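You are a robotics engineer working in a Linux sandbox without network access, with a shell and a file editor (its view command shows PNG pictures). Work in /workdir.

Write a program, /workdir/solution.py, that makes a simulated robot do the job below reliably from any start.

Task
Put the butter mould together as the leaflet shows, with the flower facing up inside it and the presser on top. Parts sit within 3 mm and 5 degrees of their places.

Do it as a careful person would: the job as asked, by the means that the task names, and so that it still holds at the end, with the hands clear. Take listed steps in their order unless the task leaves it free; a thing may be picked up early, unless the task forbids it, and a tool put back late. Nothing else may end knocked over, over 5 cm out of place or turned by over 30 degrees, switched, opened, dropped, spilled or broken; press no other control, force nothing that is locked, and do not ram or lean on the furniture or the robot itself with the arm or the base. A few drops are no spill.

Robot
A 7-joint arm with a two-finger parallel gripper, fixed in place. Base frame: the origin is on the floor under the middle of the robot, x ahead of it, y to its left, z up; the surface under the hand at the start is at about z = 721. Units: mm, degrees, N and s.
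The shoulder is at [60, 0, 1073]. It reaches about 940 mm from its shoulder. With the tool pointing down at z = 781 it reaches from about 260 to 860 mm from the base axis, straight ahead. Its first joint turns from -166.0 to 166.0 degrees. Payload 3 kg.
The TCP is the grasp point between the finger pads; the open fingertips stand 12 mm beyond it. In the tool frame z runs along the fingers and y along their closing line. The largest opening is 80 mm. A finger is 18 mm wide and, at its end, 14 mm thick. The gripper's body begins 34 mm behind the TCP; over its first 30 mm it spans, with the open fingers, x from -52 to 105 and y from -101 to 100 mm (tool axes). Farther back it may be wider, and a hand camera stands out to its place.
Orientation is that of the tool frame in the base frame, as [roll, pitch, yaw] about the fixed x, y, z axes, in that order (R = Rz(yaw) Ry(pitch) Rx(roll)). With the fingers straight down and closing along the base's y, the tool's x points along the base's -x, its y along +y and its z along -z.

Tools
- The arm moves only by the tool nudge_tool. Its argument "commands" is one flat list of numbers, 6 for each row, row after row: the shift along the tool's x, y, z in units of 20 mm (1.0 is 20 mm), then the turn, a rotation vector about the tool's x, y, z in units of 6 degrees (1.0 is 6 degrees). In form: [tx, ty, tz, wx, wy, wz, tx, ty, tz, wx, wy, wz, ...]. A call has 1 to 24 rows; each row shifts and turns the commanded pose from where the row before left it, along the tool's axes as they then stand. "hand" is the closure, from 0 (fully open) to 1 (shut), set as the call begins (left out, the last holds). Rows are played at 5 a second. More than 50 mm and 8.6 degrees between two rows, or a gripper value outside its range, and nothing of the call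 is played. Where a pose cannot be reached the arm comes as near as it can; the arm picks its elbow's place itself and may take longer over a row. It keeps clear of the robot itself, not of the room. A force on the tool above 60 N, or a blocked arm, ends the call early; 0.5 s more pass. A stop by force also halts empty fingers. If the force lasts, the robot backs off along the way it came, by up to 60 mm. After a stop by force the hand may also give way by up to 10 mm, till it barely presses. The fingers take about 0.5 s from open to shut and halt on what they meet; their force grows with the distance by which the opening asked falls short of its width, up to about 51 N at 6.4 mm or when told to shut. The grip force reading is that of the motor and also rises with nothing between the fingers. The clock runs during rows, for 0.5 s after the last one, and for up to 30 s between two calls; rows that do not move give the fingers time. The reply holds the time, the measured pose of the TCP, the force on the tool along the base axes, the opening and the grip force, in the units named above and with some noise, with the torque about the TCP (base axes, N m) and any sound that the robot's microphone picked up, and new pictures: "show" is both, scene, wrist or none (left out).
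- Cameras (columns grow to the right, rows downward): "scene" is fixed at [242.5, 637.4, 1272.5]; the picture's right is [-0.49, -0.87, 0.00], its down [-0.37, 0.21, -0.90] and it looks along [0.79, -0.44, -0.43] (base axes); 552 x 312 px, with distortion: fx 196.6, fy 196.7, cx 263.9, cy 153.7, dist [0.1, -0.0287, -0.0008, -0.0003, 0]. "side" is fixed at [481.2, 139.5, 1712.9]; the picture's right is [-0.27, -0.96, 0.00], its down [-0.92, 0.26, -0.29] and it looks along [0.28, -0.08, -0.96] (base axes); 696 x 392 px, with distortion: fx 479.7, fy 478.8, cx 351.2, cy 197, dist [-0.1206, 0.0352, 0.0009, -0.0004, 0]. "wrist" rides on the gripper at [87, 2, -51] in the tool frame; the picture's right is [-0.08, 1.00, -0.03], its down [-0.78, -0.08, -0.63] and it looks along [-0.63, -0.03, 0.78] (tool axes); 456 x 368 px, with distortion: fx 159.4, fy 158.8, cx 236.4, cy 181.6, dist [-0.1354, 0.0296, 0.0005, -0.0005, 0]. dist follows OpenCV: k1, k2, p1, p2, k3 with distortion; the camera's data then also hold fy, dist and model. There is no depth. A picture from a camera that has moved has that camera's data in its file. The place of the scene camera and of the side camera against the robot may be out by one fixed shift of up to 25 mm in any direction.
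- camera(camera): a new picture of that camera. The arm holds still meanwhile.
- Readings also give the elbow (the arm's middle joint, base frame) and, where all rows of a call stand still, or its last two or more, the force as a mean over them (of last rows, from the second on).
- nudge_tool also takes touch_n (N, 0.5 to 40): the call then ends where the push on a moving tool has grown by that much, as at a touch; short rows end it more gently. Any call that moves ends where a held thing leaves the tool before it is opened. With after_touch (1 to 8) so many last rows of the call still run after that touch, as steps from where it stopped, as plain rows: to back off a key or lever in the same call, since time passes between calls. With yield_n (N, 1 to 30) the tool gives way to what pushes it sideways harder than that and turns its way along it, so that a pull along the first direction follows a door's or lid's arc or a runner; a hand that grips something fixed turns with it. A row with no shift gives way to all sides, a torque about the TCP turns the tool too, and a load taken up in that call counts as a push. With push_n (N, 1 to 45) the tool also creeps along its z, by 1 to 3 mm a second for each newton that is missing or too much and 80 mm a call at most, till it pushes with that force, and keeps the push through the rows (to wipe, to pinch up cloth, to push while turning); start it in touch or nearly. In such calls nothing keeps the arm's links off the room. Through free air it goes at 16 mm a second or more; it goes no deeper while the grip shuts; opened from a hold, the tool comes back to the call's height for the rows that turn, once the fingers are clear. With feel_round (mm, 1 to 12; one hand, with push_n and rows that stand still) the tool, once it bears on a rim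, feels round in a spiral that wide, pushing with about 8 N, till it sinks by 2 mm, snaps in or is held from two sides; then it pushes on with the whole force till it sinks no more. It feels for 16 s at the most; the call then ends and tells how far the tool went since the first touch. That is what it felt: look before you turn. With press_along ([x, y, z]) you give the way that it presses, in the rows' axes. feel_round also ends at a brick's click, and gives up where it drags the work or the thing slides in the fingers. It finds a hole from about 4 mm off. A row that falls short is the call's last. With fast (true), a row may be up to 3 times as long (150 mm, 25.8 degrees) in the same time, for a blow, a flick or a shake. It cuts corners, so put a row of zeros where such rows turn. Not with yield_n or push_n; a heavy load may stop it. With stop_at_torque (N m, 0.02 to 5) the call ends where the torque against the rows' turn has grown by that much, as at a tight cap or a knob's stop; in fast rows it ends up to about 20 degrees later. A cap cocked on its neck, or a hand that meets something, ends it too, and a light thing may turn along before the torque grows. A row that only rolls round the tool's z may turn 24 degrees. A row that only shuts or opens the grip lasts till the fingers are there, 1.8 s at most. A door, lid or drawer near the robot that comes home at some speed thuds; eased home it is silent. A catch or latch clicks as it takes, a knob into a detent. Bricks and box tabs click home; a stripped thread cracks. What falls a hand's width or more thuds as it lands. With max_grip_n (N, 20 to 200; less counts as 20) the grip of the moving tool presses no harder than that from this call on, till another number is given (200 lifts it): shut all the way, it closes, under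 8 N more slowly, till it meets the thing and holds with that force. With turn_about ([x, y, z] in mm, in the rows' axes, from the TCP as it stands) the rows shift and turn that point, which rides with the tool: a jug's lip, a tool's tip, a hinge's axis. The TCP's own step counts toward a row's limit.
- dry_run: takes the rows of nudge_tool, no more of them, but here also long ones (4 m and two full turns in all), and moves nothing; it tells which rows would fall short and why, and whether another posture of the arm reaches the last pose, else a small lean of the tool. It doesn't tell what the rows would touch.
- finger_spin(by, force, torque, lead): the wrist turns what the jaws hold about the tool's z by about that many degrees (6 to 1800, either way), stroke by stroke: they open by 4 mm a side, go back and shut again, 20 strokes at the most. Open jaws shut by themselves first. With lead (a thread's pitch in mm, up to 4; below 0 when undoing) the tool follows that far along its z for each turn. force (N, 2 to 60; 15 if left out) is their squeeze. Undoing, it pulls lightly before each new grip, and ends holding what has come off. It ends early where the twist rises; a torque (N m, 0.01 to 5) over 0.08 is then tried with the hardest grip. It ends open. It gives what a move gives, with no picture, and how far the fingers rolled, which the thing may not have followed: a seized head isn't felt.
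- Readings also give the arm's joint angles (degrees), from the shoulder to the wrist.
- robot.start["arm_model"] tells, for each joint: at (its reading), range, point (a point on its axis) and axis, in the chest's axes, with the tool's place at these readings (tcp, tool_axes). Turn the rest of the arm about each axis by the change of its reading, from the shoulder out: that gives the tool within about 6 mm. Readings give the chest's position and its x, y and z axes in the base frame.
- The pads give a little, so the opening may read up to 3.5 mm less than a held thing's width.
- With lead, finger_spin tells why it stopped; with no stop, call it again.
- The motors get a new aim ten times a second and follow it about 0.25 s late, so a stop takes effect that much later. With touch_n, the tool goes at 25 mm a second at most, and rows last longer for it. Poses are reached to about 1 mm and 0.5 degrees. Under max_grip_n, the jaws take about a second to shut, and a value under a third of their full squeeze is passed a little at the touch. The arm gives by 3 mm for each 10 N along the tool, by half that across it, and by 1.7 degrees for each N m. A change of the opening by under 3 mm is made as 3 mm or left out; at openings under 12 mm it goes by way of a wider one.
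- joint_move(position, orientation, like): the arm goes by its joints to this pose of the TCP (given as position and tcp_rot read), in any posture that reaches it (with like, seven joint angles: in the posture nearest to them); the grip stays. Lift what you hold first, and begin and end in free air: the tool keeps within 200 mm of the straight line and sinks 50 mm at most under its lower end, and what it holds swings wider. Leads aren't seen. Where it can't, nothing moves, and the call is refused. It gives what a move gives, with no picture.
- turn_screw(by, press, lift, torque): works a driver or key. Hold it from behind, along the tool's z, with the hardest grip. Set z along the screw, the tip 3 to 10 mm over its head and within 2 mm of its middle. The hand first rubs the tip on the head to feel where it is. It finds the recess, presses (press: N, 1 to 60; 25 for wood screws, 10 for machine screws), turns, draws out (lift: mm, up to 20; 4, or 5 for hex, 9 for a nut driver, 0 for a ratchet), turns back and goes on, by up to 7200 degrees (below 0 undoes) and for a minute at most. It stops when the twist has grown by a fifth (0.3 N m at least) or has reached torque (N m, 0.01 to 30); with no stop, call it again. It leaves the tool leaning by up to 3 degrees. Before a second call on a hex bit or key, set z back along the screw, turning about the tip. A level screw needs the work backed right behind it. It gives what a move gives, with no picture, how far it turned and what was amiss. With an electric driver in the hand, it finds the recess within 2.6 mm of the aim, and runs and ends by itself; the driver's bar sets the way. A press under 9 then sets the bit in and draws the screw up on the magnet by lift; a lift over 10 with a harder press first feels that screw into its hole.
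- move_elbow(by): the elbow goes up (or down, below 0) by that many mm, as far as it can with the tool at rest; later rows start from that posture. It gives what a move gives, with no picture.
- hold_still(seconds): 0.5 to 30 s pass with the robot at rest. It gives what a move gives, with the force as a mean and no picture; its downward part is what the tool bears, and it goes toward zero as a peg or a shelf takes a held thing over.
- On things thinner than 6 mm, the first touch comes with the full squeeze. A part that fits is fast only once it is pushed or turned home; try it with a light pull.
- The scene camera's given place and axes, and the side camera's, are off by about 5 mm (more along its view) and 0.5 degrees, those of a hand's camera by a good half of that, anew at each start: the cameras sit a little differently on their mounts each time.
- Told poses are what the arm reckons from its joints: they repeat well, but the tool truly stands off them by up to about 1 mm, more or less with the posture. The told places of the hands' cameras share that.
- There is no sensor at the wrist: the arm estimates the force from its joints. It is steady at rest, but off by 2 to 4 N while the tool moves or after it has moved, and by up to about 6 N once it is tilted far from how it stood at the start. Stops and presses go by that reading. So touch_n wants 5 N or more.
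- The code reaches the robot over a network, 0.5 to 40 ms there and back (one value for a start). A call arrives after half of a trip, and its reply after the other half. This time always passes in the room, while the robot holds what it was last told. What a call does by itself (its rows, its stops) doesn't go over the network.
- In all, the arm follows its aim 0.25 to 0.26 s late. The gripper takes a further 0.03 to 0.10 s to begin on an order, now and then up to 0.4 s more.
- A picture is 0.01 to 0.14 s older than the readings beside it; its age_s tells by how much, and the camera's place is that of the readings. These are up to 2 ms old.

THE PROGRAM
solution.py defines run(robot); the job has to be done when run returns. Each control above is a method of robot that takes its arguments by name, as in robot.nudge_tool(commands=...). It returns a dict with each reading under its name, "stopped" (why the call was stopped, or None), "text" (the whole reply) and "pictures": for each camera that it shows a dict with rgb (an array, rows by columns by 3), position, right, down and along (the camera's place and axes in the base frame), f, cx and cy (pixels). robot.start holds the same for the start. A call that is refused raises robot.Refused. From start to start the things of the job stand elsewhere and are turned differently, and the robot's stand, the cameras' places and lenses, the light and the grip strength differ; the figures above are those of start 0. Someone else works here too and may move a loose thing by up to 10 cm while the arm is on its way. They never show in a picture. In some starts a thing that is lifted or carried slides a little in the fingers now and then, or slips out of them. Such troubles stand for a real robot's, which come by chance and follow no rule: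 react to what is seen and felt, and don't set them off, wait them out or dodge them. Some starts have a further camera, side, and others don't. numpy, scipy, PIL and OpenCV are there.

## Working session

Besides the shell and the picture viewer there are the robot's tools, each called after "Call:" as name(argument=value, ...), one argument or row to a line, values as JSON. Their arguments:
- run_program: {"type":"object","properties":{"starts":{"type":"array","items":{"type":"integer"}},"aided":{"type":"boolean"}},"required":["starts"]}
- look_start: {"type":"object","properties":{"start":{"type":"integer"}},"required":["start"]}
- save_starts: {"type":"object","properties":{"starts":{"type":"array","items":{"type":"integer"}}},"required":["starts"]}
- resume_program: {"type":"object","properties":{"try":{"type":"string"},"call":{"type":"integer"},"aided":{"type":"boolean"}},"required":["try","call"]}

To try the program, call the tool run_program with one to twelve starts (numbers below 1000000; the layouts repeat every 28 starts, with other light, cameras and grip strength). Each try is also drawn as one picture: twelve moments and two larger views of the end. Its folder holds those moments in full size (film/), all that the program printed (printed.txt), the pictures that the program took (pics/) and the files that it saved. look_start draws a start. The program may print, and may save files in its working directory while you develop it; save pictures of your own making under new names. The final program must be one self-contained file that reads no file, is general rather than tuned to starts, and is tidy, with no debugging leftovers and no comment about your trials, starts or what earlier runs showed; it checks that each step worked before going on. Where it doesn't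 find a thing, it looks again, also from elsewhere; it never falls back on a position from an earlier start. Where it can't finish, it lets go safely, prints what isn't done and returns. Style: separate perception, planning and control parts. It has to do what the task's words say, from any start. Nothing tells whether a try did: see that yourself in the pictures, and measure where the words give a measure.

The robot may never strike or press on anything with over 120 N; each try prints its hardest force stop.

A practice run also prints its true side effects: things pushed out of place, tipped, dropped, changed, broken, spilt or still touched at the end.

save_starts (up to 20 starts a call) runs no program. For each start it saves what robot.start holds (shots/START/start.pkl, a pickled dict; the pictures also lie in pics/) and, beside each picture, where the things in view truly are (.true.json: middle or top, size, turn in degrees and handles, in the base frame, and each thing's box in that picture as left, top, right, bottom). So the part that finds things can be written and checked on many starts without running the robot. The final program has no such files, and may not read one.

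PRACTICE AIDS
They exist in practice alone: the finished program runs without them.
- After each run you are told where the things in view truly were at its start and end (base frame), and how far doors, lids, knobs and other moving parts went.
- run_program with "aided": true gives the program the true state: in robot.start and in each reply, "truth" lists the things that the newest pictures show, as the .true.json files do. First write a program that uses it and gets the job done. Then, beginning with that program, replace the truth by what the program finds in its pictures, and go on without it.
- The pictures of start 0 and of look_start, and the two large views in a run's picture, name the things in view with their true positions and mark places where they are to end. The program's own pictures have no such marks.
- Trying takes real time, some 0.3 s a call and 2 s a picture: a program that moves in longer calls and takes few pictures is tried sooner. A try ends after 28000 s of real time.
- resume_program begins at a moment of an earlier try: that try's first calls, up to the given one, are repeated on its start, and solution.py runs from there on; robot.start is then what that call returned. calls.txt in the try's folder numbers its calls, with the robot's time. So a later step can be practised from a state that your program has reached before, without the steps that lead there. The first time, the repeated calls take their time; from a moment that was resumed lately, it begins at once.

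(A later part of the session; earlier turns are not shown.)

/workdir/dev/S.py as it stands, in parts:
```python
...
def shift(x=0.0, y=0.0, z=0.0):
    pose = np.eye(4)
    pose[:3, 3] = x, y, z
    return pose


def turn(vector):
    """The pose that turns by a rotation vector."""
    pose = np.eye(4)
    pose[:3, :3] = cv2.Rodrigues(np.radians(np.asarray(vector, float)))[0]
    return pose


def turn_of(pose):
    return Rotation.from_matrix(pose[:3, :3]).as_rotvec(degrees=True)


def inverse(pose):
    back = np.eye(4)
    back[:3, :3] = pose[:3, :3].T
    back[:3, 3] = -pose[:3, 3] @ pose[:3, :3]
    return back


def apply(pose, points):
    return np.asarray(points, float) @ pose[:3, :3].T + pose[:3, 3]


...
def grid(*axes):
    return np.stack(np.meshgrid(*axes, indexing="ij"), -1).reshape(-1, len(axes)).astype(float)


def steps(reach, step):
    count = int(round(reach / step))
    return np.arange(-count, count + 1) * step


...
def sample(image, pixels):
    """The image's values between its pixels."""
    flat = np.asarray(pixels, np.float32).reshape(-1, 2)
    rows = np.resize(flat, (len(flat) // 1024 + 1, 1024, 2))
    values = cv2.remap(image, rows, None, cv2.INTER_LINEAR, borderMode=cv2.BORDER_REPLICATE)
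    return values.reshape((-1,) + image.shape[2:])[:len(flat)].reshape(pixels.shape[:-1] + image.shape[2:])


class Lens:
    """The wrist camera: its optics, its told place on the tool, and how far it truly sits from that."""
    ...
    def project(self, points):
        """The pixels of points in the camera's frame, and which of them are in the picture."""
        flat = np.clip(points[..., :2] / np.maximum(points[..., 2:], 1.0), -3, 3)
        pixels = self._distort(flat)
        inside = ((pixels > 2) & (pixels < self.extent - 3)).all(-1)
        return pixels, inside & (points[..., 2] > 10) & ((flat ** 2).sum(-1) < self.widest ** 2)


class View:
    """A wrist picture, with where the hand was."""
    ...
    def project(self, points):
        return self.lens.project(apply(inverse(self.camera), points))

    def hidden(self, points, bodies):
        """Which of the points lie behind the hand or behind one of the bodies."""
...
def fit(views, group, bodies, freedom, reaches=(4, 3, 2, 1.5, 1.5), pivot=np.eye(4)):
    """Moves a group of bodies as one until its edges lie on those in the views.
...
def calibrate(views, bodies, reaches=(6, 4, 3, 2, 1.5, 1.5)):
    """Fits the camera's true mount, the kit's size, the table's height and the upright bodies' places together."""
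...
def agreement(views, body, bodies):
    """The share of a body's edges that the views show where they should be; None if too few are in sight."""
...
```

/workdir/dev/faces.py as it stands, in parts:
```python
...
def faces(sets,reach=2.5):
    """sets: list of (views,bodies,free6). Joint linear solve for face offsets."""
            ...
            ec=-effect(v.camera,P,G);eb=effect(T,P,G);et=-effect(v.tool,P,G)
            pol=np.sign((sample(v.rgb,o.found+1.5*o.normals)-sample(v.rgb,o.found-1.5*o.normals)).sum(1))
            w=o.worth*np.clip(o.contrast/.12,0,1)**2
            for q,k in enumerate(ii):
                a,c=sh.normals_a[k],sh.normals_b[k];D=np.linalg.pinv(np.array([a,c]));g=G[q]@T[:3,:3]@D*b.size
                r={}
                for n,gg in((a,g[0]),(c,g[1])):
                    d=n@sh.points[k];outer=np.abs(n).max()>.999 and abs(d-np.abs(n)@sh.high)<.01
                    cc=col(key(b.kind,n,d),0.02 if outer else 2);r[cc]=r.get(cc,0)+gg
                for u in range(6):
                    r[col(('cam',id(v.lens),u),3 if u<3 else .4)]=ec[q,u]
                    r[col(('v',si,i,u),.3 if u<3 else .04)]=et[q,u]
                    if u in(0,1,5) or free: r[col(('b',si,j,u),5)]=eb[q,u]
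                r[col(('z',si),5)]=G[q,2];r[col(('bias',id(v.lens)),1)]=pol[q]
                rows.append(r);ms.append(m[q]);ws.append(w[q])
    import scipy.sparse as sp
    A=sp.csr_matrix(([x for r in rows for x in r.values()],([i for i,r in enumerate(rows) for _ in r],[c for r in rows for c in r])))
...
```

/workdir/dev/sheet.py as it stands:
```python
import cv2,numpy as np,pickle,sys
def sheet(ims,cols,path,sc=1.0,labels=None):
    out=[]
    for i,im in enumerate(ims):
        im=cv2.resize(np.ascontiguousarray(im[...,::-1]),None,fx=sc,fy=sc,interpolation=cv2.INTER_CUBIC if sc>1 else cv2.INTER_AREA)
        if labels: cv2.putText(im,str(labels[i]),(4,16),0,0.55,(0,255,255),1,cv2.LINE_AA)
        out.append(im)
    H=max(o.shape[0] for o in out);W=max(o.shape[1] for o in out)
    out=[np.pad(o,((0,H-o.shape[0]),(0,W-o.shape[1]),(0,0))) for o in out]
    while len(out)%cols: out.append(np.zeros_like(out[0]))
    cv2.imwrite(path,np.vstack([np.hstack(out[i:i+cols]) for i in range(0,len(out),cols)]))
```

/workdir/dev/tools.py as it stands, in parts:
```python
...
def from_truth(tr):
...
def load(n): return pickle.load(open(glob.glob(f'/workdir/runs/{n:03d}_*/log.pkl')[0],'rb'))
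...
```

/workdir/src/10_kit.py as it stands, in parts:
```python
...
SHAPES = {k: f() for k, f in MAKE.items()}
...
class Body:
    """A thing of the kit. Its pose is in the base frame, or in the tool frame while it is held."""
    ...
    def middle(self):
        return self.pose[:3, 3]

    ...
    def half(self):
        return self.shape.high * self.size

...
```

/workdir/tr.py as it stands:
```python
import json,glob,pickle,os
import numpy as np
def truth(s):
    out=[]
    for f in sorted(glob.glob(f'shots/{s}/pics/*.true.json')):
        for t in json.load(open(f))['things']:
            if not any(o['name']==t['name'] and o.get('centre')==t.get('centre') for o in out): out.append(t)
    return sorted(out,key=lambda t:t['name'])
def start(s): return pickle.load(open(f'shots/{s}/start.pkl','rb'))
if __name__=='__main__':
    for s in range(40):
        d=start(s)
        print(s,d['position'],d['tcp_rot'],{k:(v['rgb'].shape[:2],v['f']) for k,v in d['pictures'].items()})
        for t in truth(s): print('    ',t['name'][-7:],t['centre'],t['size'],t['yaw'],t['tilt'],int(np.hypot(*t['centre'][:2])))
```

```bash
cd /workdir; python3 - <<'E'
import re
s=open('src/10_kit.py').read()
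s=re.sub(r"PAR = dict\(.*?\)\n","PAR = dict(sx=91.4, sy=31.15, sw=7.2, sd=10, g0=49.5, g1=61, gd=4.5, n0=67.2, n1=82.5, nd=12, ec=1.8, yi=38.3, yl=17, yc=5, yf=3, pt=12.7, kr=13.8, k0=53.5, k1=75, kt=8, sr=9, ry=30, rw=7)\n",s,flags=re.S,count=1)
open('src/10_kit.py','w').write(s)
E
cat > dev/dims2.py <<'E'
from tools import *
from faces import faces
def rect(v,T,x0,x1,y0,y1,s,k=6,g=5):
    Xx,Yy=np.meshgrid(np.arange(x0,x1,1/k),np.arange(y1,y0,-1/k))
    uv=v.project(apply(T,np.stack([Xx,Yy,0*Xx],-1)*s))[0].astype(np.float32)
    im=np.clip(cv2.remap(v.rgb,uv,None,cv2.INTER_CUBIC)*1.0,0,255).astype(np.uint8)
    for x in range(int(np.ceil(x0/g))*g,int(x1),g):
        for y in range(int(np.ceil(y0/g))*g,int(y1),g):
            cv2.drawMarker(im,(int((x-x0)*k),int((y1-y)*k)),(0,255,255) if x%50 and y else (255,0,0),cv2.MARKER_CROSS,5)
    return im
if __name__=='__main__':
    V,bodies=pickle.load(open('/workdir/dev/cal23.pkl','rb'));lens=V[0].lens
    for b in bodies: b.shape=SHAPES[b.kind]
    bodies[1].pose[0,3]=555.8
    calibrate(V,bodies,(3,2,1.5));s=bodies[0].size;print(s,lens.error[:3,3],bodies[0].middle[2]-bodies[0].half[2])
    A=load(4)
    VY=[View(A[i],lens) for i in (64,65,66,67,68,49,50,52,70,71)]
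    y=Body('yoke',shift(345,92,740.3)@turn(53*Z),s);y2=bodies[3]
    fit(VY,[y],[],[3,3,1,.2,.2,3],(8,6,4,3,2,1.5));print(agreement(VY,y,[]))
    A0=load(3);l0=Lens(A0[0]);V0=[View(r,l0) for r in A0[1:] if r.get('tag')!='leaf'];b0=from_truth(A0[0]['truth'])
    calibrate(V0,b0);print(b0[0].size,l0.error[:3,3],turn_of(l0.error),b0[0].middle[2]-b0[0].half[2])
    ims=[rect(V[i],bodies[1].pose@shift(z=33*s),40,95,-12,12,s,12) for i in(11,12)]+[rect(V[11],bodies[4].pose@turn(180*Z)@shift(z=33*s),40,95,-12,12,s,12)]
    def face(v,b,*a,**k):
        sg=np.sign(apply(inverse(b.pose),v.eye)[1]);return rect(v,b.pose@shift(y=sg*b.half[1])@turn(90*X),*a,b.size,**k)
    for v,b in((VY[3],y),(V0[19],b0[3]),(VY[5],y2)):
        v.rgb=v.rgb*2.2;ims.append(face(v,b,-55,55,-25,25));v.rgb=v.rgb/2.2
    ims.append(face(V0[12],b0[1],-95,15,-15,38));ims.append(face(V0[12],b0[1],-15,95,-15,38))
    ims.append(rect(V[14],bodies[8].pose@turn(90*X),-55,55,-45,45,s))
    sheet(ims,3,'/workdir/v/a.png')
    for B_,s in((bodies+[y],.9937),(b0,.9395)):
        for b in B_: b.size=s
    faces([(V,bodies,bodies,False),(VY,[y],[y],False),(V0,b0,b0,False)],2.5)
E
python3 dev/dims2.py
```

```text
0.9871582167791574 [-0.76  2.28  3.67] 719.6308857671622
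0.6418835070633054
0.9353996388583213 [ 0.68 -1.12  0.17] [-0.04 -0.36 -0.29] 720.1964640037316
rms 0.22498791814246621
('bias', 140441179238288) 0.17 +- 0.02
('bias', 140441179712528) 0.08 +- 0.01
('board', 0.0, 1.0, 0.0, -38.4) 0.07 +- 0.03
('board', 0.0, 1.0, 0.0, 23.9) -0.04 +- 0.02
('board', 1.0, 0.0, 0.0, -91.4) -0.03 +- 0.08
('cam', 140441179238288, 0) 0.13 +- 0.10
('cam', 140441179238288, 1) -0.15 +- 0.16
('cam', 140441179238288, 2) -0.15 +- 0.17
('cam', 140441179238288, 3) 0.02 +- 0.02
('cam', 140441179238288, 4) -0.00 +- 0.02
('cam', 140441179238288, 5) -0.03 +- 0.02
('cam', 140441179712528, 0) 0.19 +- 0.11
('cam', 140441179712528, 1) 0.08 +- 0.18
('cam', 140441179712528, 2) -0.13 +- 0.19
('cam', 140441179712528, 3) 0.03 +- 0.02
('cam', 140441179712528, 4) -0.03 +- 0.02
('cam', 140441179712528, 5) -0.00 +- 0.02
('end', 0.71, 0.0, 0.71, 39.0) 0.18 +- 0.12
('long stand', 0.0, 1.0, 0.0, -37.0) 0.66 +- 0.06
('long stand', 0.0, 1.0, 0.0, 23.0) 0.34 +- 0.08
('long stand', 1.0, 0.0, 0.0, -91.0) 0.21 +- 0.20
('presser', 0.0, 0.0, 1.0, -28.3) 0.26 +- 0.09
('presser', 0.64, 9.0, -0.76, -0.8) 0.23 +- 0.15
('presser', 0.77, 9.0, 0.63, 32.1) 0.16 +- 0.09
('presser', 1.0, 9.0, 0.0, 13.6) -0.04 +- 0.06
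('presser', 1.0, 9.0, 0.0, 8.9) -0.15 +- 0.07
('short stand', 0.0, 1.0, 0.0, -36.0) 0.32 +- 0.09
('short stand', 0.0, 1.0, 0.0, 24.0) 0.47 +- 0.11
('short stand', 1.0, 0.0, 0.0, -30.0) 0.08 +- 0.20
('side', 0.0, 0.0, 1.0, 21.0) 0.03 +- 0.12
('side', 0.0, 1.0, 0.0, 1.5) 0.24 +- 0.08
('side', 1.0, 0.0, 0.0, -61.0) 0.42 +- 0.09
('side', 1.0, 0.0, 0.0, -82.5) -0.09 +- 0.07
('side', 1.0, 0.0, 0.0, 49.5) 0.12 +- 0.09
('side', 1.0, 0.0, 0.0, 67.2) 0.13 +- 0.08
('yoke', 0.0, 0.0, -1.0, 4.0) -0.43 +- 0.09
('yoke', 0.71, 0.0, -0.71, -14.4) 0.27 +- 0.18
('yoke', 0.71, 0.0, -0.71, 48.8) -0.22 +- 0.14
('yoke', 0.71, 0.0, 0.71, 47.4) 0.18 +- 0.07
('yoke', 1.0, 0.0, 0.0, -38.3) 0.64 +- 0.12
('z', 0) -0.67 +- 0.22
('z', 1) -0.46 +- 0.24
('z', 2) -0.27 +- 0.24
```

View /workdir/v/a.png

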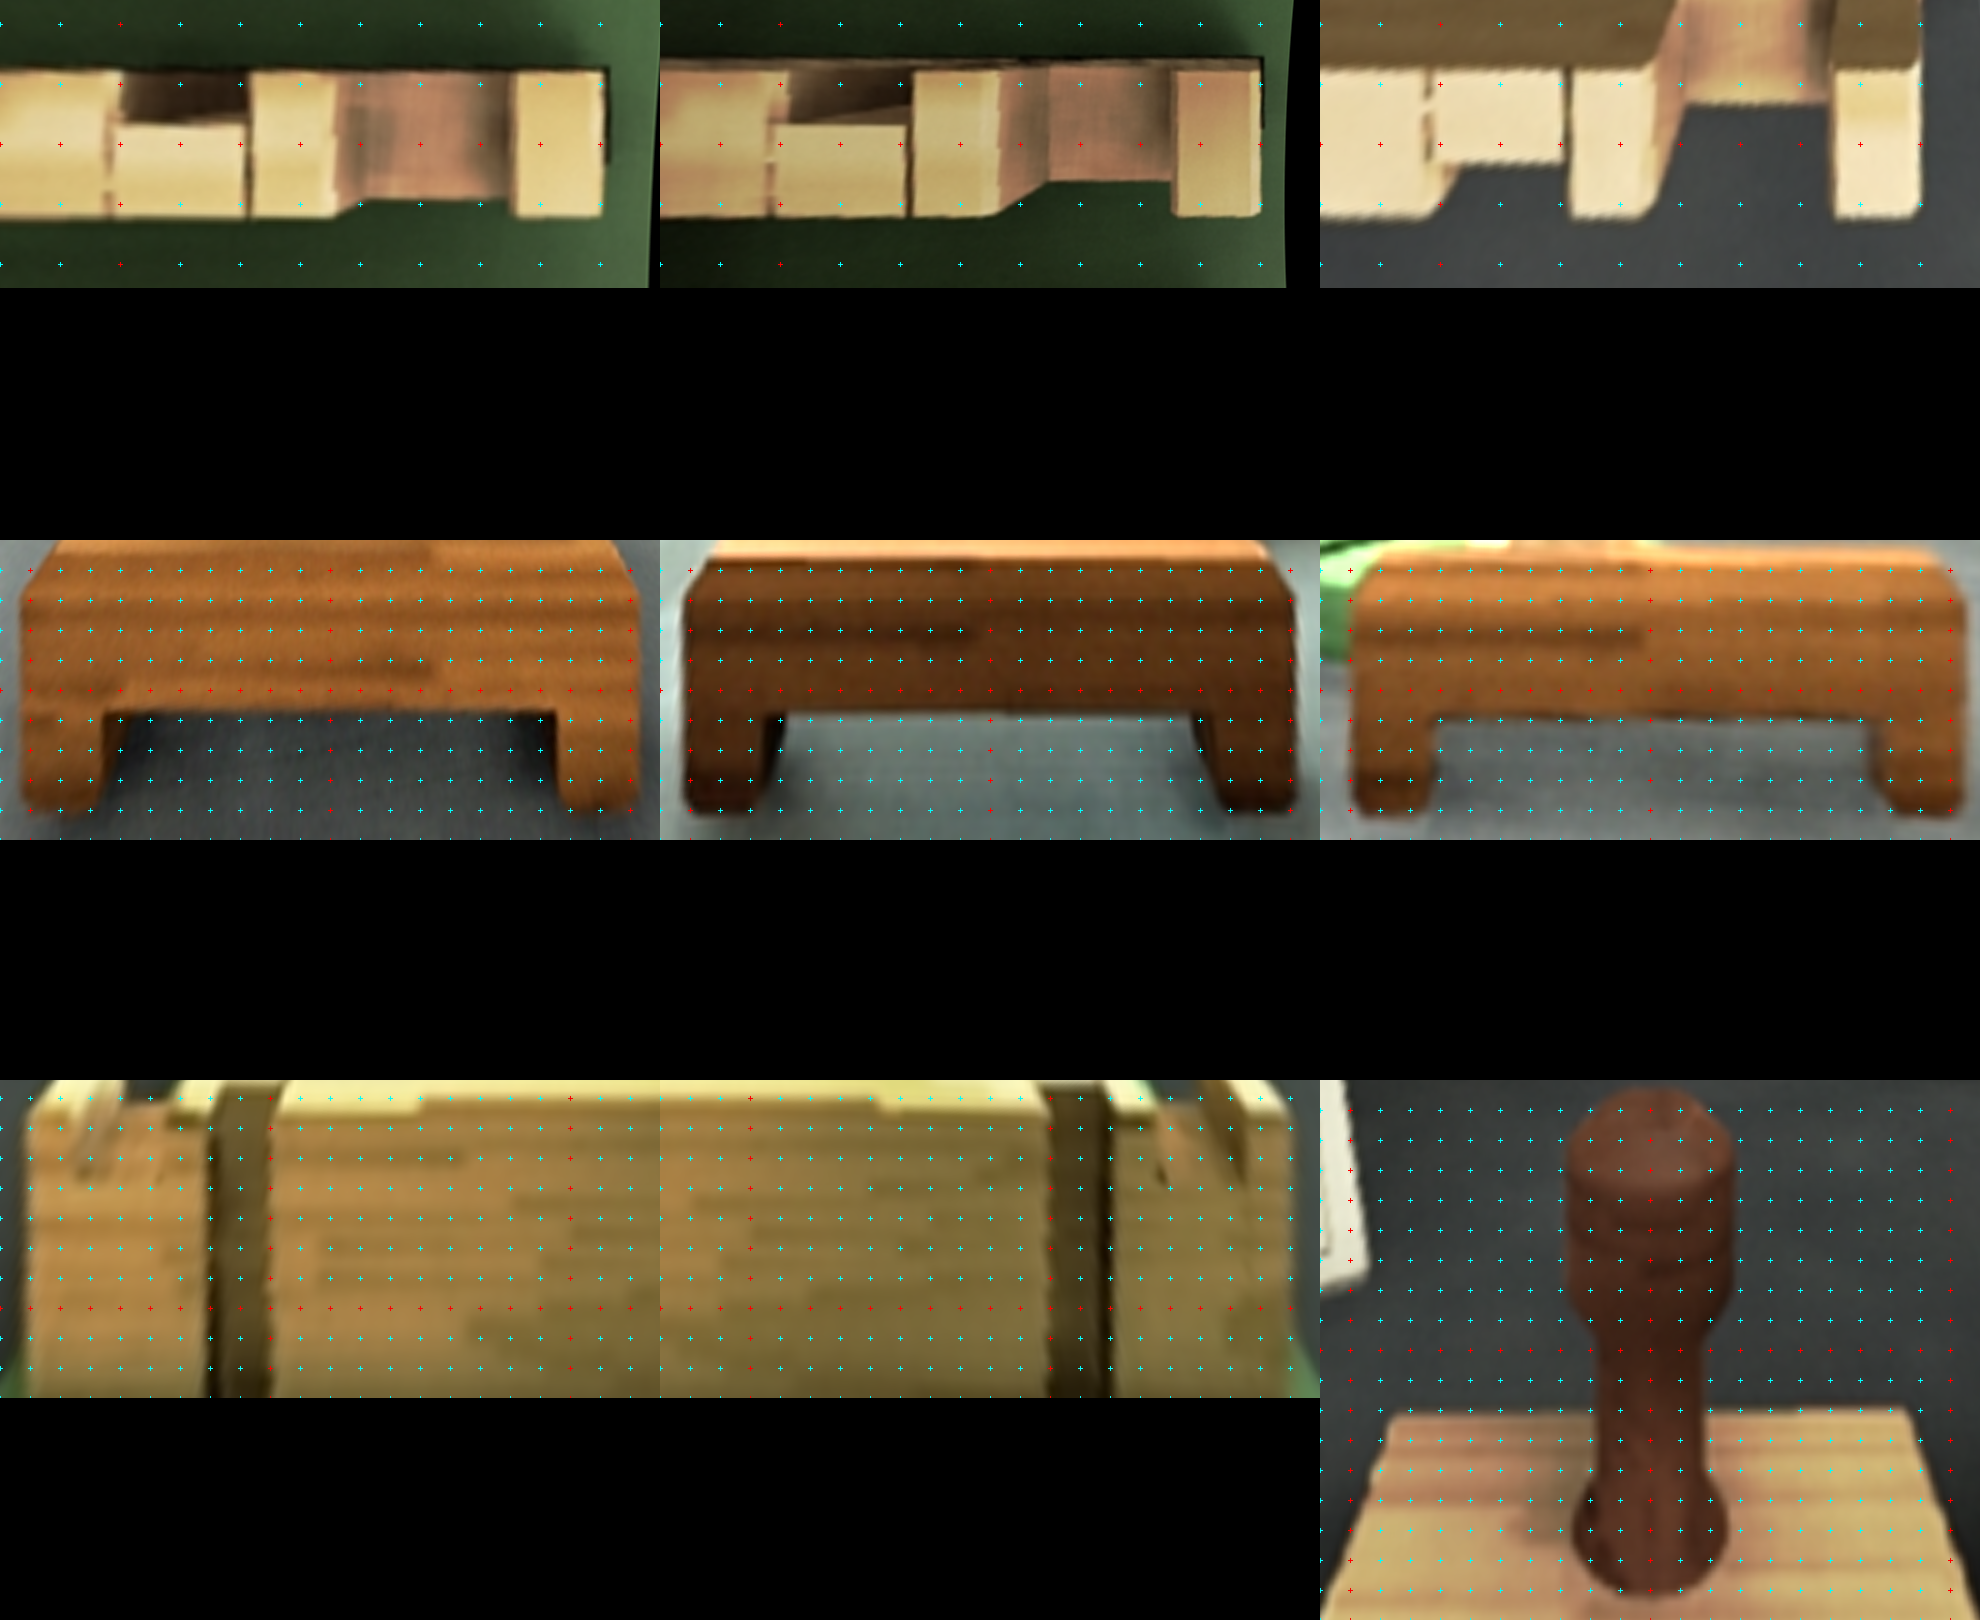

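```bash
cd /workdir; sed -i 's/0.02 if outer else 2/(0.02 if (n[2]<-.9 or (b.kind=="board" and n[2]>.9)) else 1) if outer else 2/' dev/faces.py; python3 dev/dims2.py | grep -v "cam\|0.71" | tr -d "()'," | paste - - - | column -t -s$'\t'
cat > dev/col.py <<'E'
from tools import *
import tr
import matplotlib;matplotlib.use('Agg')
E
python3 -c "import matplotlib" 2>&1 | tail -1
cat > dev/col.py <<'E'
from tools import *
import tr
for s in range(0,40):
    d=tr.start(s);lens=Lens(d);v=View(d,lens);B=from_truth(tr.truth(s))
    b=[x for x in B if x.kind=='board'][0];z=b.middle[2]-b.half[2]
    P=grid(steps(250,10),steps(250,10),[0])+[*(b.middle[:2]*.85),z];uv,ok=v.project(P);ok&=~v.hidden(P,B)
    t=np.median(sample(v.rgb,uv[ok]),0)
    def f(c):
        l=np.log((c+6)/(t+6));return np.c_[l.mean(1),l[:,0]-l[:,1],l[:,1]-l[:,2]]
    out=f'{s:2d} {t.round().astype(int)}'
    for k in('board','side','plate','yoke','long stand'):
        C=[]
        for x in B:
            if x.kind==k:
                P=apply(x.pose,x.shape.skin*x.size+.2*x.shape.skin_normals);uv,ok=v.project(P);ok&=~v.hidden(P,B)
                if ok.any(): C.append(sample(v.rgb,uv[ok]))
        out+=' |%s %5.2f %5.2f %5.2f'%(k[0],*np.median(f(np.vstack(C)),0)) if C else ' |'+' '*19
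    print(out)
E
python3 dev/col.py
```

```text
ModuleNotFoundError: No module named 'matplotlib'
 0 [84 94 88] |b  0.49  0.27  0.44 |s  0.24  0.27  0.52 |p  0.60  0.18  0.29 |y -0.51  0.47  0.42 |l -0.48 -0.20  0.50
 1 [67 73 79] |b  0.62  0.48  0.32 |s  0.32  0.27  0.34 |p  0.75  0.18  0.22 |y -0.29  0.28  0.13 |l -0.30 -0.11  0.50
 2 [90 91 89] |b  0.44  0.36  0.51 |s -0.07  0.20  0.51 |                    |y -0.62  0.50  0.18 |l -0.49 -0.24  0.61
 3 [62 69 67] |b  0.50  0.35  0.39 |s  0.11  0.20  0.54 |p  0.54  0.16  0.23 |y -0.10  0.45  0.21 |l -0.33 -0.23  0.52
 4 [65 71 73] |b  0.52  0.37  0.37 |s  0.63  0.15  0.27 |p  0.66  0.20  0.30 |y -0.30  0.39  0.45 |l -0.25 -0.17  0.46
 5 [89 87 85] |b  0.48  0.43  0.30 |s  0.15  0.22  0.34 |p  0.75  0.09  0.23 |y -0.48  0.41  0.42 |l -0.48 -0.27  0.50
 6 [78 85 82] |b  0.46  0.27  0.37 |s  0.01  0.23  0.32 |p  0.29  0.14  0.21 |y -0.33  0.36  0.22 |l -0.39 -0.16  0.40
 7 [ 96 102 106] |b  0.37  0.36  0.38 |s  0.48  0.13  0.25 |p  0.49  0.19  0.19 |y -0.49  0.58  0.20 |l -0.18 -0.28  0.56
 8 [ 94 102  95] |b  0.35  0.28  0.37 |s  0.05  0.23  0.30 |p  0.47  0.12  0.23 |y -0.55  0.34  0.23 |l -0.45 -0.20  0.48
 9 [ 98  95 103] |b  0.37  0.38  0.32 |                    |                    |y -0.51  0.49  0.36 |                   
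10 [ 95 103  97] |b  0.55  0.23  0.52 |s  0.16  0.15  0.36 |p  0.53  0.15  0.26 |y -0.53  0.50  0.44 |l -0.49 -0.27  0.59
11 [72 74 74] |b  0.54  0.27  0.62 |s  0.24  0.21  0.38 |p  0.77  0.12  0.37 |y  0.01  0.52  0.46 |l -0.24 -0.27  0.54
12 [78 78 84] |b  0.55  0.30  0.43 |s  0.13  0.21  0.37 |p  0.62  0.17  0.23 |y -0.09  0.31  0.25 |l -0.43 -0.16  0.41
13 [88 84 97] |b  0.39  0.38  0.35 |s -0.12  0.22  0.41 |p  0.52  0.15  0.26 |y -0.35  0.36  0.12 |l -0.58 -0.23  0.56
14 [72 85 99] |b  0.47  0.31  0.44 |s  0.60  0.12  0.37 |p  0.55  0.17  0.33 |y -0.47  0.35  0.29 |l -0.34 -0.23  0.54
15 [82 86 96] |b  0.51  0.24  0.50 |s  0.15  0.05  0.33 |p  0.57  0.14  0.29 |y -0.44  0.42  0.63 |l -0.34 -0.21  0.44
16 [78 79 83] |b  0.52  0.23  0.34 |s  0.21  0.20  0.29 |p  0.68  0.14  0.21 |y -0.48  0.40  0.32 |l -0.36 -0.22  0.45
17 [75 75 70] |b  0.55  0.39  0.30 |s -0.02  0.21  0.41 |                    |y -0.57  0.48  0.37 |l -0.53 -0.26  0.45
18 [ 93  96 103] |b  0.41  0.33  0.32 |s  0.01  0.23  0.36 |p  0.58  0.13  0.21 |y -0.43  0.47  0.28 |l -0.67 -0.28  0.54
19 [74 76 75] |b  0.61  0.27  0.52 |s  0.43  0.11  0.36 |p  0.74  0.12  0.24 |y -0.33  0.45  0.25 |l -0.20 -0.24  0.53
20 [85 85 85] |b  0.41  0.27  0.63 |s  0.19  0.20  0.33 |p  0.46  0.13  0.23 |y -0.74  0.31  0.32 |l -0.49 -0.18  0.46
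21 [78 78 87] |b  0.47  0.35  0.51 |s  0.14  0.26  0.29 |p  0.44  0.23  0.39 |y -0.38  0.52  0.36 |l -0.35 -0.25  0.49
22 [81 88 85] |b  0.45  0.29  0.47 |s  0.40  0.12  0.22 |p  0.57  0.15  0.22 |y -0.43  0.46  0.43 |l -0.29 -0.23  0.50
23 [62 64 63] |b  0.55  0.32  0.33 |s  0.18  0.22  0.33 |p  0.79  0.13  0.32 |y -0.30  0.42  0.54 |l -0.66 -0.28  0.49
24 [79 87 94] |b  0.65  0.35  0.31 |s -0.00  0.22  0.48 |p  0.62  0.17  0.24 |y -0.48  0.43  0.24 |l -0.48 -0.29  0.58
25 [81 84 89] |b  0.26  0.38  0.62 |s  0.11  0.25  0.36 |p  0.29  0.26  0.35 |y -0.36  0.42  0.17 |l -0.23 -0.17  0.63
26 [77 80 80] |b  0.44  0.29  0.38 |s  0.05  0.15  0.37 |p  0.55  0.14  0.26 |y -0.41  0.37  0.34 |l -0.41 -0.25  0.54
27 [88 85 88] |b  0.31  0.34  0.42 |s  0.05  0.19  0.26 |p  0.46  0.13  0.33 |y -0.58  0.37  0.26 |l -0.40 -0.20  0.39
28 [81 85 90] |b  0.38  0.34  0.42 |s  0.32  0.23  0.27 |p  0.59  0.19  0.22 |y -0.67  0.39  0.38 |l -0.30 -0.17  0.42
29 [83 85 81] |b  0.48  0.26  0.50 |s  0.24  0.24  0.45 |p  0.79  0.11  0.25 |y -0.42  0.53  0.43 |l -0.35 -0.22  0.53
30 [63 68 69] |b  0.58  0.32  0.37 |s  0.09  0.19  0.45 |p  0.69  0.24  0.27 |y -0.55  0.39  0.20 |l -0.55 -0.17  0.42
31 [81 81 84] |b  0.53  0.41  0.39 |s  0.03  0.22  0.48 |p  0.61  0.21  0.39 |y -0.54  0.57  0.34 |l -0.41 -0.25  0.47
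32 [97 95 99] |b  0.40  0.37  0.54 |s -0.06  0.25  0.44 |p  0.49  0.16  0.33 |y -0.42  0.44  0.45 |l -0.53 -0.25  0.49
33 [106 110 109] |b  0.38  0.36  0.42 |s -0.07  0.16  0.43 |p  0.51  0.11  0.36 |y -0.54  0.31  0.48 |l -0.66 -0.32  0.62
34 [92 95 92] |b  0.37  0.31  0.55 |s  0.32  0.16  0.36 |p  0.51  0.17  0.25 |y -0.69  0.54  0.21 |l -0.39 -0.24  0.59
35 [93 94 91] |b  0.36  0.25  0.60 |s  0.36  0.17  0.47 |p  0.22  0.10  0.25 |y -0.53  0.41  0.48 |l -0.50 -0.32  0.68
36 [84 91 89] |b  0.30  0.37  0.46 |s -0.04  0.07  0.42 |p  0.12  0.14  0.32 |y -0.87  0.39  0.45 |l -0.52 -0.29  0.60
37 [92 89 87] |b  0.36  0.32  0.33 |s -0.10  0.13  0.39 |p  0.54  0.15  0.15 |y -0.59  0.35  0.27 |l -0.52 -0.21  0.41
38 [107 106  98] |b  0.40  0.24  0.41 |s  0.02  0.23  0.33 |p  0.58  0.08  0.24 |y -0.53  0.36  0.21 |l -0.58 -0.19  0.50
39 [71 64 63] |b  0.54  0.36  0.24 |s  0.87  0.03  0.37 |p  0.64  0.16  0.31 |y -0.51  0.42  0.25 |l -0.13 -0.21  0.52bash: column: command not found
```

```bash
cd /workdir && ls && ls src dev runs && cat src/00_head.py && cat src/10_kit.py
```

```text
dev
pics
runs
shots
solution.py
src
start0
tr.py
v
dev:
S.py
cal23.pkl
col.py
dims.py
dims2.py
faces.py
lib0.py
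rect.py
sheet.py
tools.py

runs:
003_start0
004_start23
005_start23

src:
00_head.py
10_kit.py
20_view.py
"""Puts the butter mould together in the leaflet's order: flower plate, sides, ends, yokes, presser.

Perception fits models of the parts to the wrist camera's pictures, planning chooses grips, views
and paths that are in reach and clear of things, and control moves the arm and checks each step.
Lengths are in mm and angles in degrees; poses are 4 x 4 matrices in the base frame.
"""
import itertools

import cv2
import numpy as np
from scipy.optimize import least_squares, minimize
from scipy.spatial import ConvexHull
from scipy.spatial.transform import Rotation

# ======================================================================================
# Geometry
# ======================================================================================

X, Y, Z = np.eye(3)


def shift(x=0.0, y=0.0, z=0.0):
    pose = np.eye(4)
    pose[:3, 3] = x, y, z
    return pose


def turn(vector):
    """The pose that turns by a rotation vector."""
    pose = np.eye(4)
    pose[:3, :3] = cv2.Rodrigues(np.radians(np.asarray(vector, float)))[0]
    return pose


def turn_of(pose):
    return Rotation.from_matrix(pose[:3, :3]).as_rotvec(degrees=True)


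def inverse(pose):
    back = np.eye(4)
    back[:3, :3] = pose[:3, :3].T
    back[:3, 3] = -pose[:3, 3] @ pose[:3, :3]
    return back


def apply(pose, points):
    return np.asarray(points, float) @ pose[:3, :3].T + pose[:3, 3]


def twist(six):
    """The pose of a shift and a rotation vector."""
    return shift(*six[:3]) @ turn(six[3:])


def raised(pose, by):
    return shift(z=by) @ pose


def unit(vectors):
    return vectors / (np.linalg.norm(vectors, axis=-1, keepdims=True) + 1e-12)


def bearing(vector):
    return np.degrees(np.arctan2(vector[1], vector[0]))


def direction(angle):
    return np.array([np.cos(np.radians(angle)), np.sin(np.radians(angle)), 0.0])


def wrap(angle):
    return (angle + 180) % 360 - 180


def angle_between(a, b):
    return np.degrees(np.arccos(np.clip(a @ b, -1, 1)))


def swing(a, b):
    """The rotation vector of the least turn that takes direction a to direction b."""
    return unit(np.cross(a, b)) * angle_between(a, b)


def apart(a, b):
    """The distance and the angle between two poses."""
    return np.linalg.norm(a[:3, 3] - b[:3, 3]), np.linalg.norm(turn_of(inverse(a) @ b))


def grid(*axes):
    return np.stack(np.meshgrid(*axes, indexing="ij"), -1).reshape(-1, len(axes)).astype(float)


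def steps(reach, step):
    count = int(round(reach / step))
    return np.arange(-count, count + 1) * step


class Solid:
    """A convex piece of a shape."""

    def __init__(self, corners, colour="wood"):
        self.corners, self.colour = np.asarray(corners, float), colour
        self.hull = ConvexHull(self.corners)
        self.planes = np.unique(self.hull.equations.round(5) + 0.0, axis=0)

    def distance(self, points):
        """About how far the points lie outside; negative inside."""
        return (self.planes[:, :3] @ points.T + self.planes[:, 3:]).max(0)

    def edges(self):
        """Each edge's two ends, and the normals of its two faces."""
        normals = self.hull.equations[:, :3]
        for i, neighbours in enumerate(self.hull.neighbors):
            for k, j in enumerate(neighbours):
                if i < j and normals[i] @ normals[j] < 0.9999:
                    yield *self.corners[np.delete(self.hull.simplices[i], k)], normals[i], normals[j]

    def hides(self, eye, points):
        """Which of the points lie behind this piece, seen from the eye."""
        at_eye = (self.planes[:, :3] @ eye + self.planes[:, 3])[:, None]
        at_point = self.planes[:, :3] @ points.T + self.planes[:, 3:]
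        crossing = at_eye / (at_eye - at_point + 1e-12)
        enters = np.where(at_eye >= at_point, crossing, 0).max(0)
        leaves = np.where(at_eye < at_point, crossing, 1).min(0)
        return np.maximum(enters, 0) < np.minimum(leaves, 1)


class Shape:
    """A union of convex pieces, with points spread along its true edges and over its faces."""

    EDGE_STEP = 2.5

    def __init__(self, solids, face_step=6.0):
        self.solids = solids
        corners = np.vstack([s.corners for s in solids])
        self.low, self.high = corners.min(0), corners.max(0)
        self.corners = corners[ConvexHull(corners).vertices]
        edges = np.vstack([self._along(*edge) for s in solids for edge in s.edges()])
        self.points, self.tangents, self.normals_a, self.normals_b = np.split(edges, 4, axis=1)
        faces = [self._over(s, face_step) for s in solids]
        self.skin, self.skin_normals = np.split(np.vstack(faces), 2, axis=1)
        self.skin_colours = np.concatenate([[s.colour] * len(f) for s, f in zip(solids, faces)])

    def distance(self, points):
        return np.min([s.distance(points) for s in self.solids], axis=0)

    def _along(self, start, end, a, b):
        count = max(1, int(round(np.linalg.norm(end - start) / self.EDGE_STEP)))
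        points = start + np.outer((np.arange(count) + 0.5) / count, end - start)
        free = np.ones(count, bool)
        for own, other in ((a, b), (b, a)):
            beyond = unit(other - own * (own @ other))
            free &= self.distance(points + 0.3 * beyond - 0.01 * own) > 0
        return np.hstack([points, np.tile(np.r_[unit(end - start), a, b], (count, 1))])[free]

    def _over(self, solid, step):
        rows = []
        for plane in solid.planes:
            normal = plane[:3]
            corners = solid.corners[np.abs(solid.corners @ normal + plane[3]) < 0.02]
            across = unit(np.cross(normal, np.eye(3)[np.argmin(np.abs(normal))]))
            axes = np.array([across, np.cross(normal, across)])
            flat = corners @ axes.T
            counts = np.maximum(1, np.round(np.ptp(flat, axis=0) / step))
            share = grid(*[(np.arange(n) + 0.5) / n for n in counts])
            points = (flat.min(0) + share * np.ptp(flat, axis=0)) @ axes - normal * plane[3]
            points = points[(solid.distance(points) < 0.05) & (self.distance(points + 0.2 * normal) > 0.1)]
            rows.append(np.hstack([points, np.tile(normal, (len(points), 1))]))
        return np.vstack(rows)


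def box(xs, ys, zs, colour="wood"):
    return Solid(grid(xs, ys, zs), colour)


def slab(outline, half):
    """A convex outline in x and z, with a thickness along y."""
    return [(x, y, z) for x, z in outline for y in (-half, half)]


def lathe(profile, sides=20):
    """A convex profile of radius and height, turned about z."""
    return [r * direction(a) + z * Z for r, z in profile for a in np.arange(sides) * 360 / sides]


# ======================================================================================
# The kit and the hand. A part's frame lies in its middle, x along it and z up. All of the
# kit shares one size factor, which is measured.
# ======================================================================================

PAR = dict(sx=91.4, sy=31.15, sw=7.2, sd=10, g0=49.5, g1=61, gd=4.5, n0=67.2, n1=82.5, nd=12, ec=1.8, yi=38.3, yl=17, yc=5, yf=3, pt=12.7, kr=13.8, k0=53.5, k1=75, kt=8, sr=9, ry=30, rw=7)


def slotted(length, width, height, slot_length, slot_y, slot_width, depth, colour):
    """A block with two slots along it."""
    x, y, top = length / 2, width / 2, height / 2
    inner, outer, end, upper = slot_y - slot_width / 2, slot_y + slot_width / 2, slot_length / 2, (top - depth, top)
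    solids = [box((-x, x), (-y, y), (-top, top - depth), colour), box((-end, end), (-inner, inner), upper, colour)]
    for s in (-1, 1):
        solids += [box((-end, end), (s * outer, s * y), upper, colour), box((s * end, s * x), (-y, y), upper, colour)]
    return Shape(solids, 8.0)


def side_shape():
    """A board with a notch near each end, and two upright grooves in its +y face."""
    p = PAR
    solids = [box((-p['g0'], p['g0']), (-6, 6), (-33, 33))]
    for s in (-1, 1):
        solids += [box((s * p['g0'], s * p['g1']), (-6, 6 - p['gd']), (-33, 33)), box((s * p['g1'], s * p['n0']), (-6, 6), (-33, 33)),
                   box((s * p['n0'], s * p['n1']), (-6, 6), (-33, 33 - p['nd'])), box((s * p['n1'], s * 90), (-6, 6), (-33, 33))]
    return Shape(solids)


def end_shape():
    c = PAR['ec']
    return Shape([Solid(slab([(a * x, b * z) for a in (-1, 1) for b in (-1, 1) for x, z in ((29, 28 - c), (29 - c, 28))], 5))])


def yoke_shape():
    p = PAR
    l = -21 + p['yl']
    bar = [(s * x, z) for s in (-1, 1) for x, z in ((51, l), (51, 21 - p['yc']), (51 - p['yc'], 21))]
    leg = ((p['yi'], l), (51, l), (51, -21 + p['yf']), (51 - p['yf'], -21), (p['yi'] + p['yf'], -21), (p['yi'], -21 + p['yf']))
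    return Shape([Solid(slab(o, 7), "brown") for o in (bar, leg, [(-x, z) for x, z in leg])], 5.0)


def presser_shape():
    p = PAR
    t = -41 + p['pt']
    return Shape([box((-49, 49), (-24, 24), (-41, t)),
                  Solid(lathe([(p['sr'], t), (p['sr'], p['k0'] - 45)]), "brown"),
                  Solid(lathe([(p['sr'], p['k0'] - 45), (p['kr'], p['k0'] - 41), (p['kr'], p['k1'] - 41), (p['kt'], 41)]), "brown")])


MAKE = {
    "board": lambda: slotted(230, 140, 22, 2 * PAR['sx'], PAR['sy'], 2 * PAR['sw'], PAR['sd'], "wood"),
    "long stand": lambda: slotted(200, 100, 18, 182, 30, 14, 12, "green"),
    "short stand": lambda: slotted(80, 100, 18, 60, 30, 12, 12, "green"),
    "plate": lambda: Shape([box((-49, 49), (-24, 24), (-8, 8))]),
    "side": side_shape,
    "end": end_shape,
    "yoke": yoke_shape,
    "presser": presser_shape,
}
SHAPES = {k: f() for k, f in MAKE.items()}

FINGERTIP = 12.0
PALM = box((-36, 36), (-104, 104), (-110, -34))


def finger_solids(gap):
    """The two fingers in the tool frame."""
    tip = [(x, y, z) for x in (-9, 9) for y, z in ((0, FINGERTIP), (14, FINGERTIP), (0, -8), (16, -8))]
    root = [(x, y, z) for x in (-11, 11) for y, z in ((0, -8), (16, -8), (0, -36), (28, -26), (28, -36))]
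    return [Solid([(x, s * (y + gap / 2), z) for x, y, z in piece]) for s in (-1, 1) for piece in (tip, root)]


class Body:
    """A thing of the kit. Its pose is in the base frame, or in the tool frame while it is held."""

    def __init__(self, kind, pose, size):
        self.kind, self.shape, self.pose, self.size = kind, SHAPES[kind], pose, size
        self.held = False

    def at(self, pose):
        return Body(self.kind, pose, self.size)

    def pose_in(self, view):
        return view.tool @ self.pose if self.held else self.pose

    @property
    def middle(self):
        return self.pose[:3, 3]

    @property
    def half(self):
        return self.shape.high * self.size

    def corners(self):
        return apply(self.pose, self.shape.corners * self.size)

    def cloud(self):
        """Points all over its surface."""
        return apply(self.pose, np.vstack([self.shape.points[::2], self.shape.skin]) * self.size)

    def distance(self, points):
        return self.shape.distance(apply(inverse(self.pose), points) / self.size) * self.size
```

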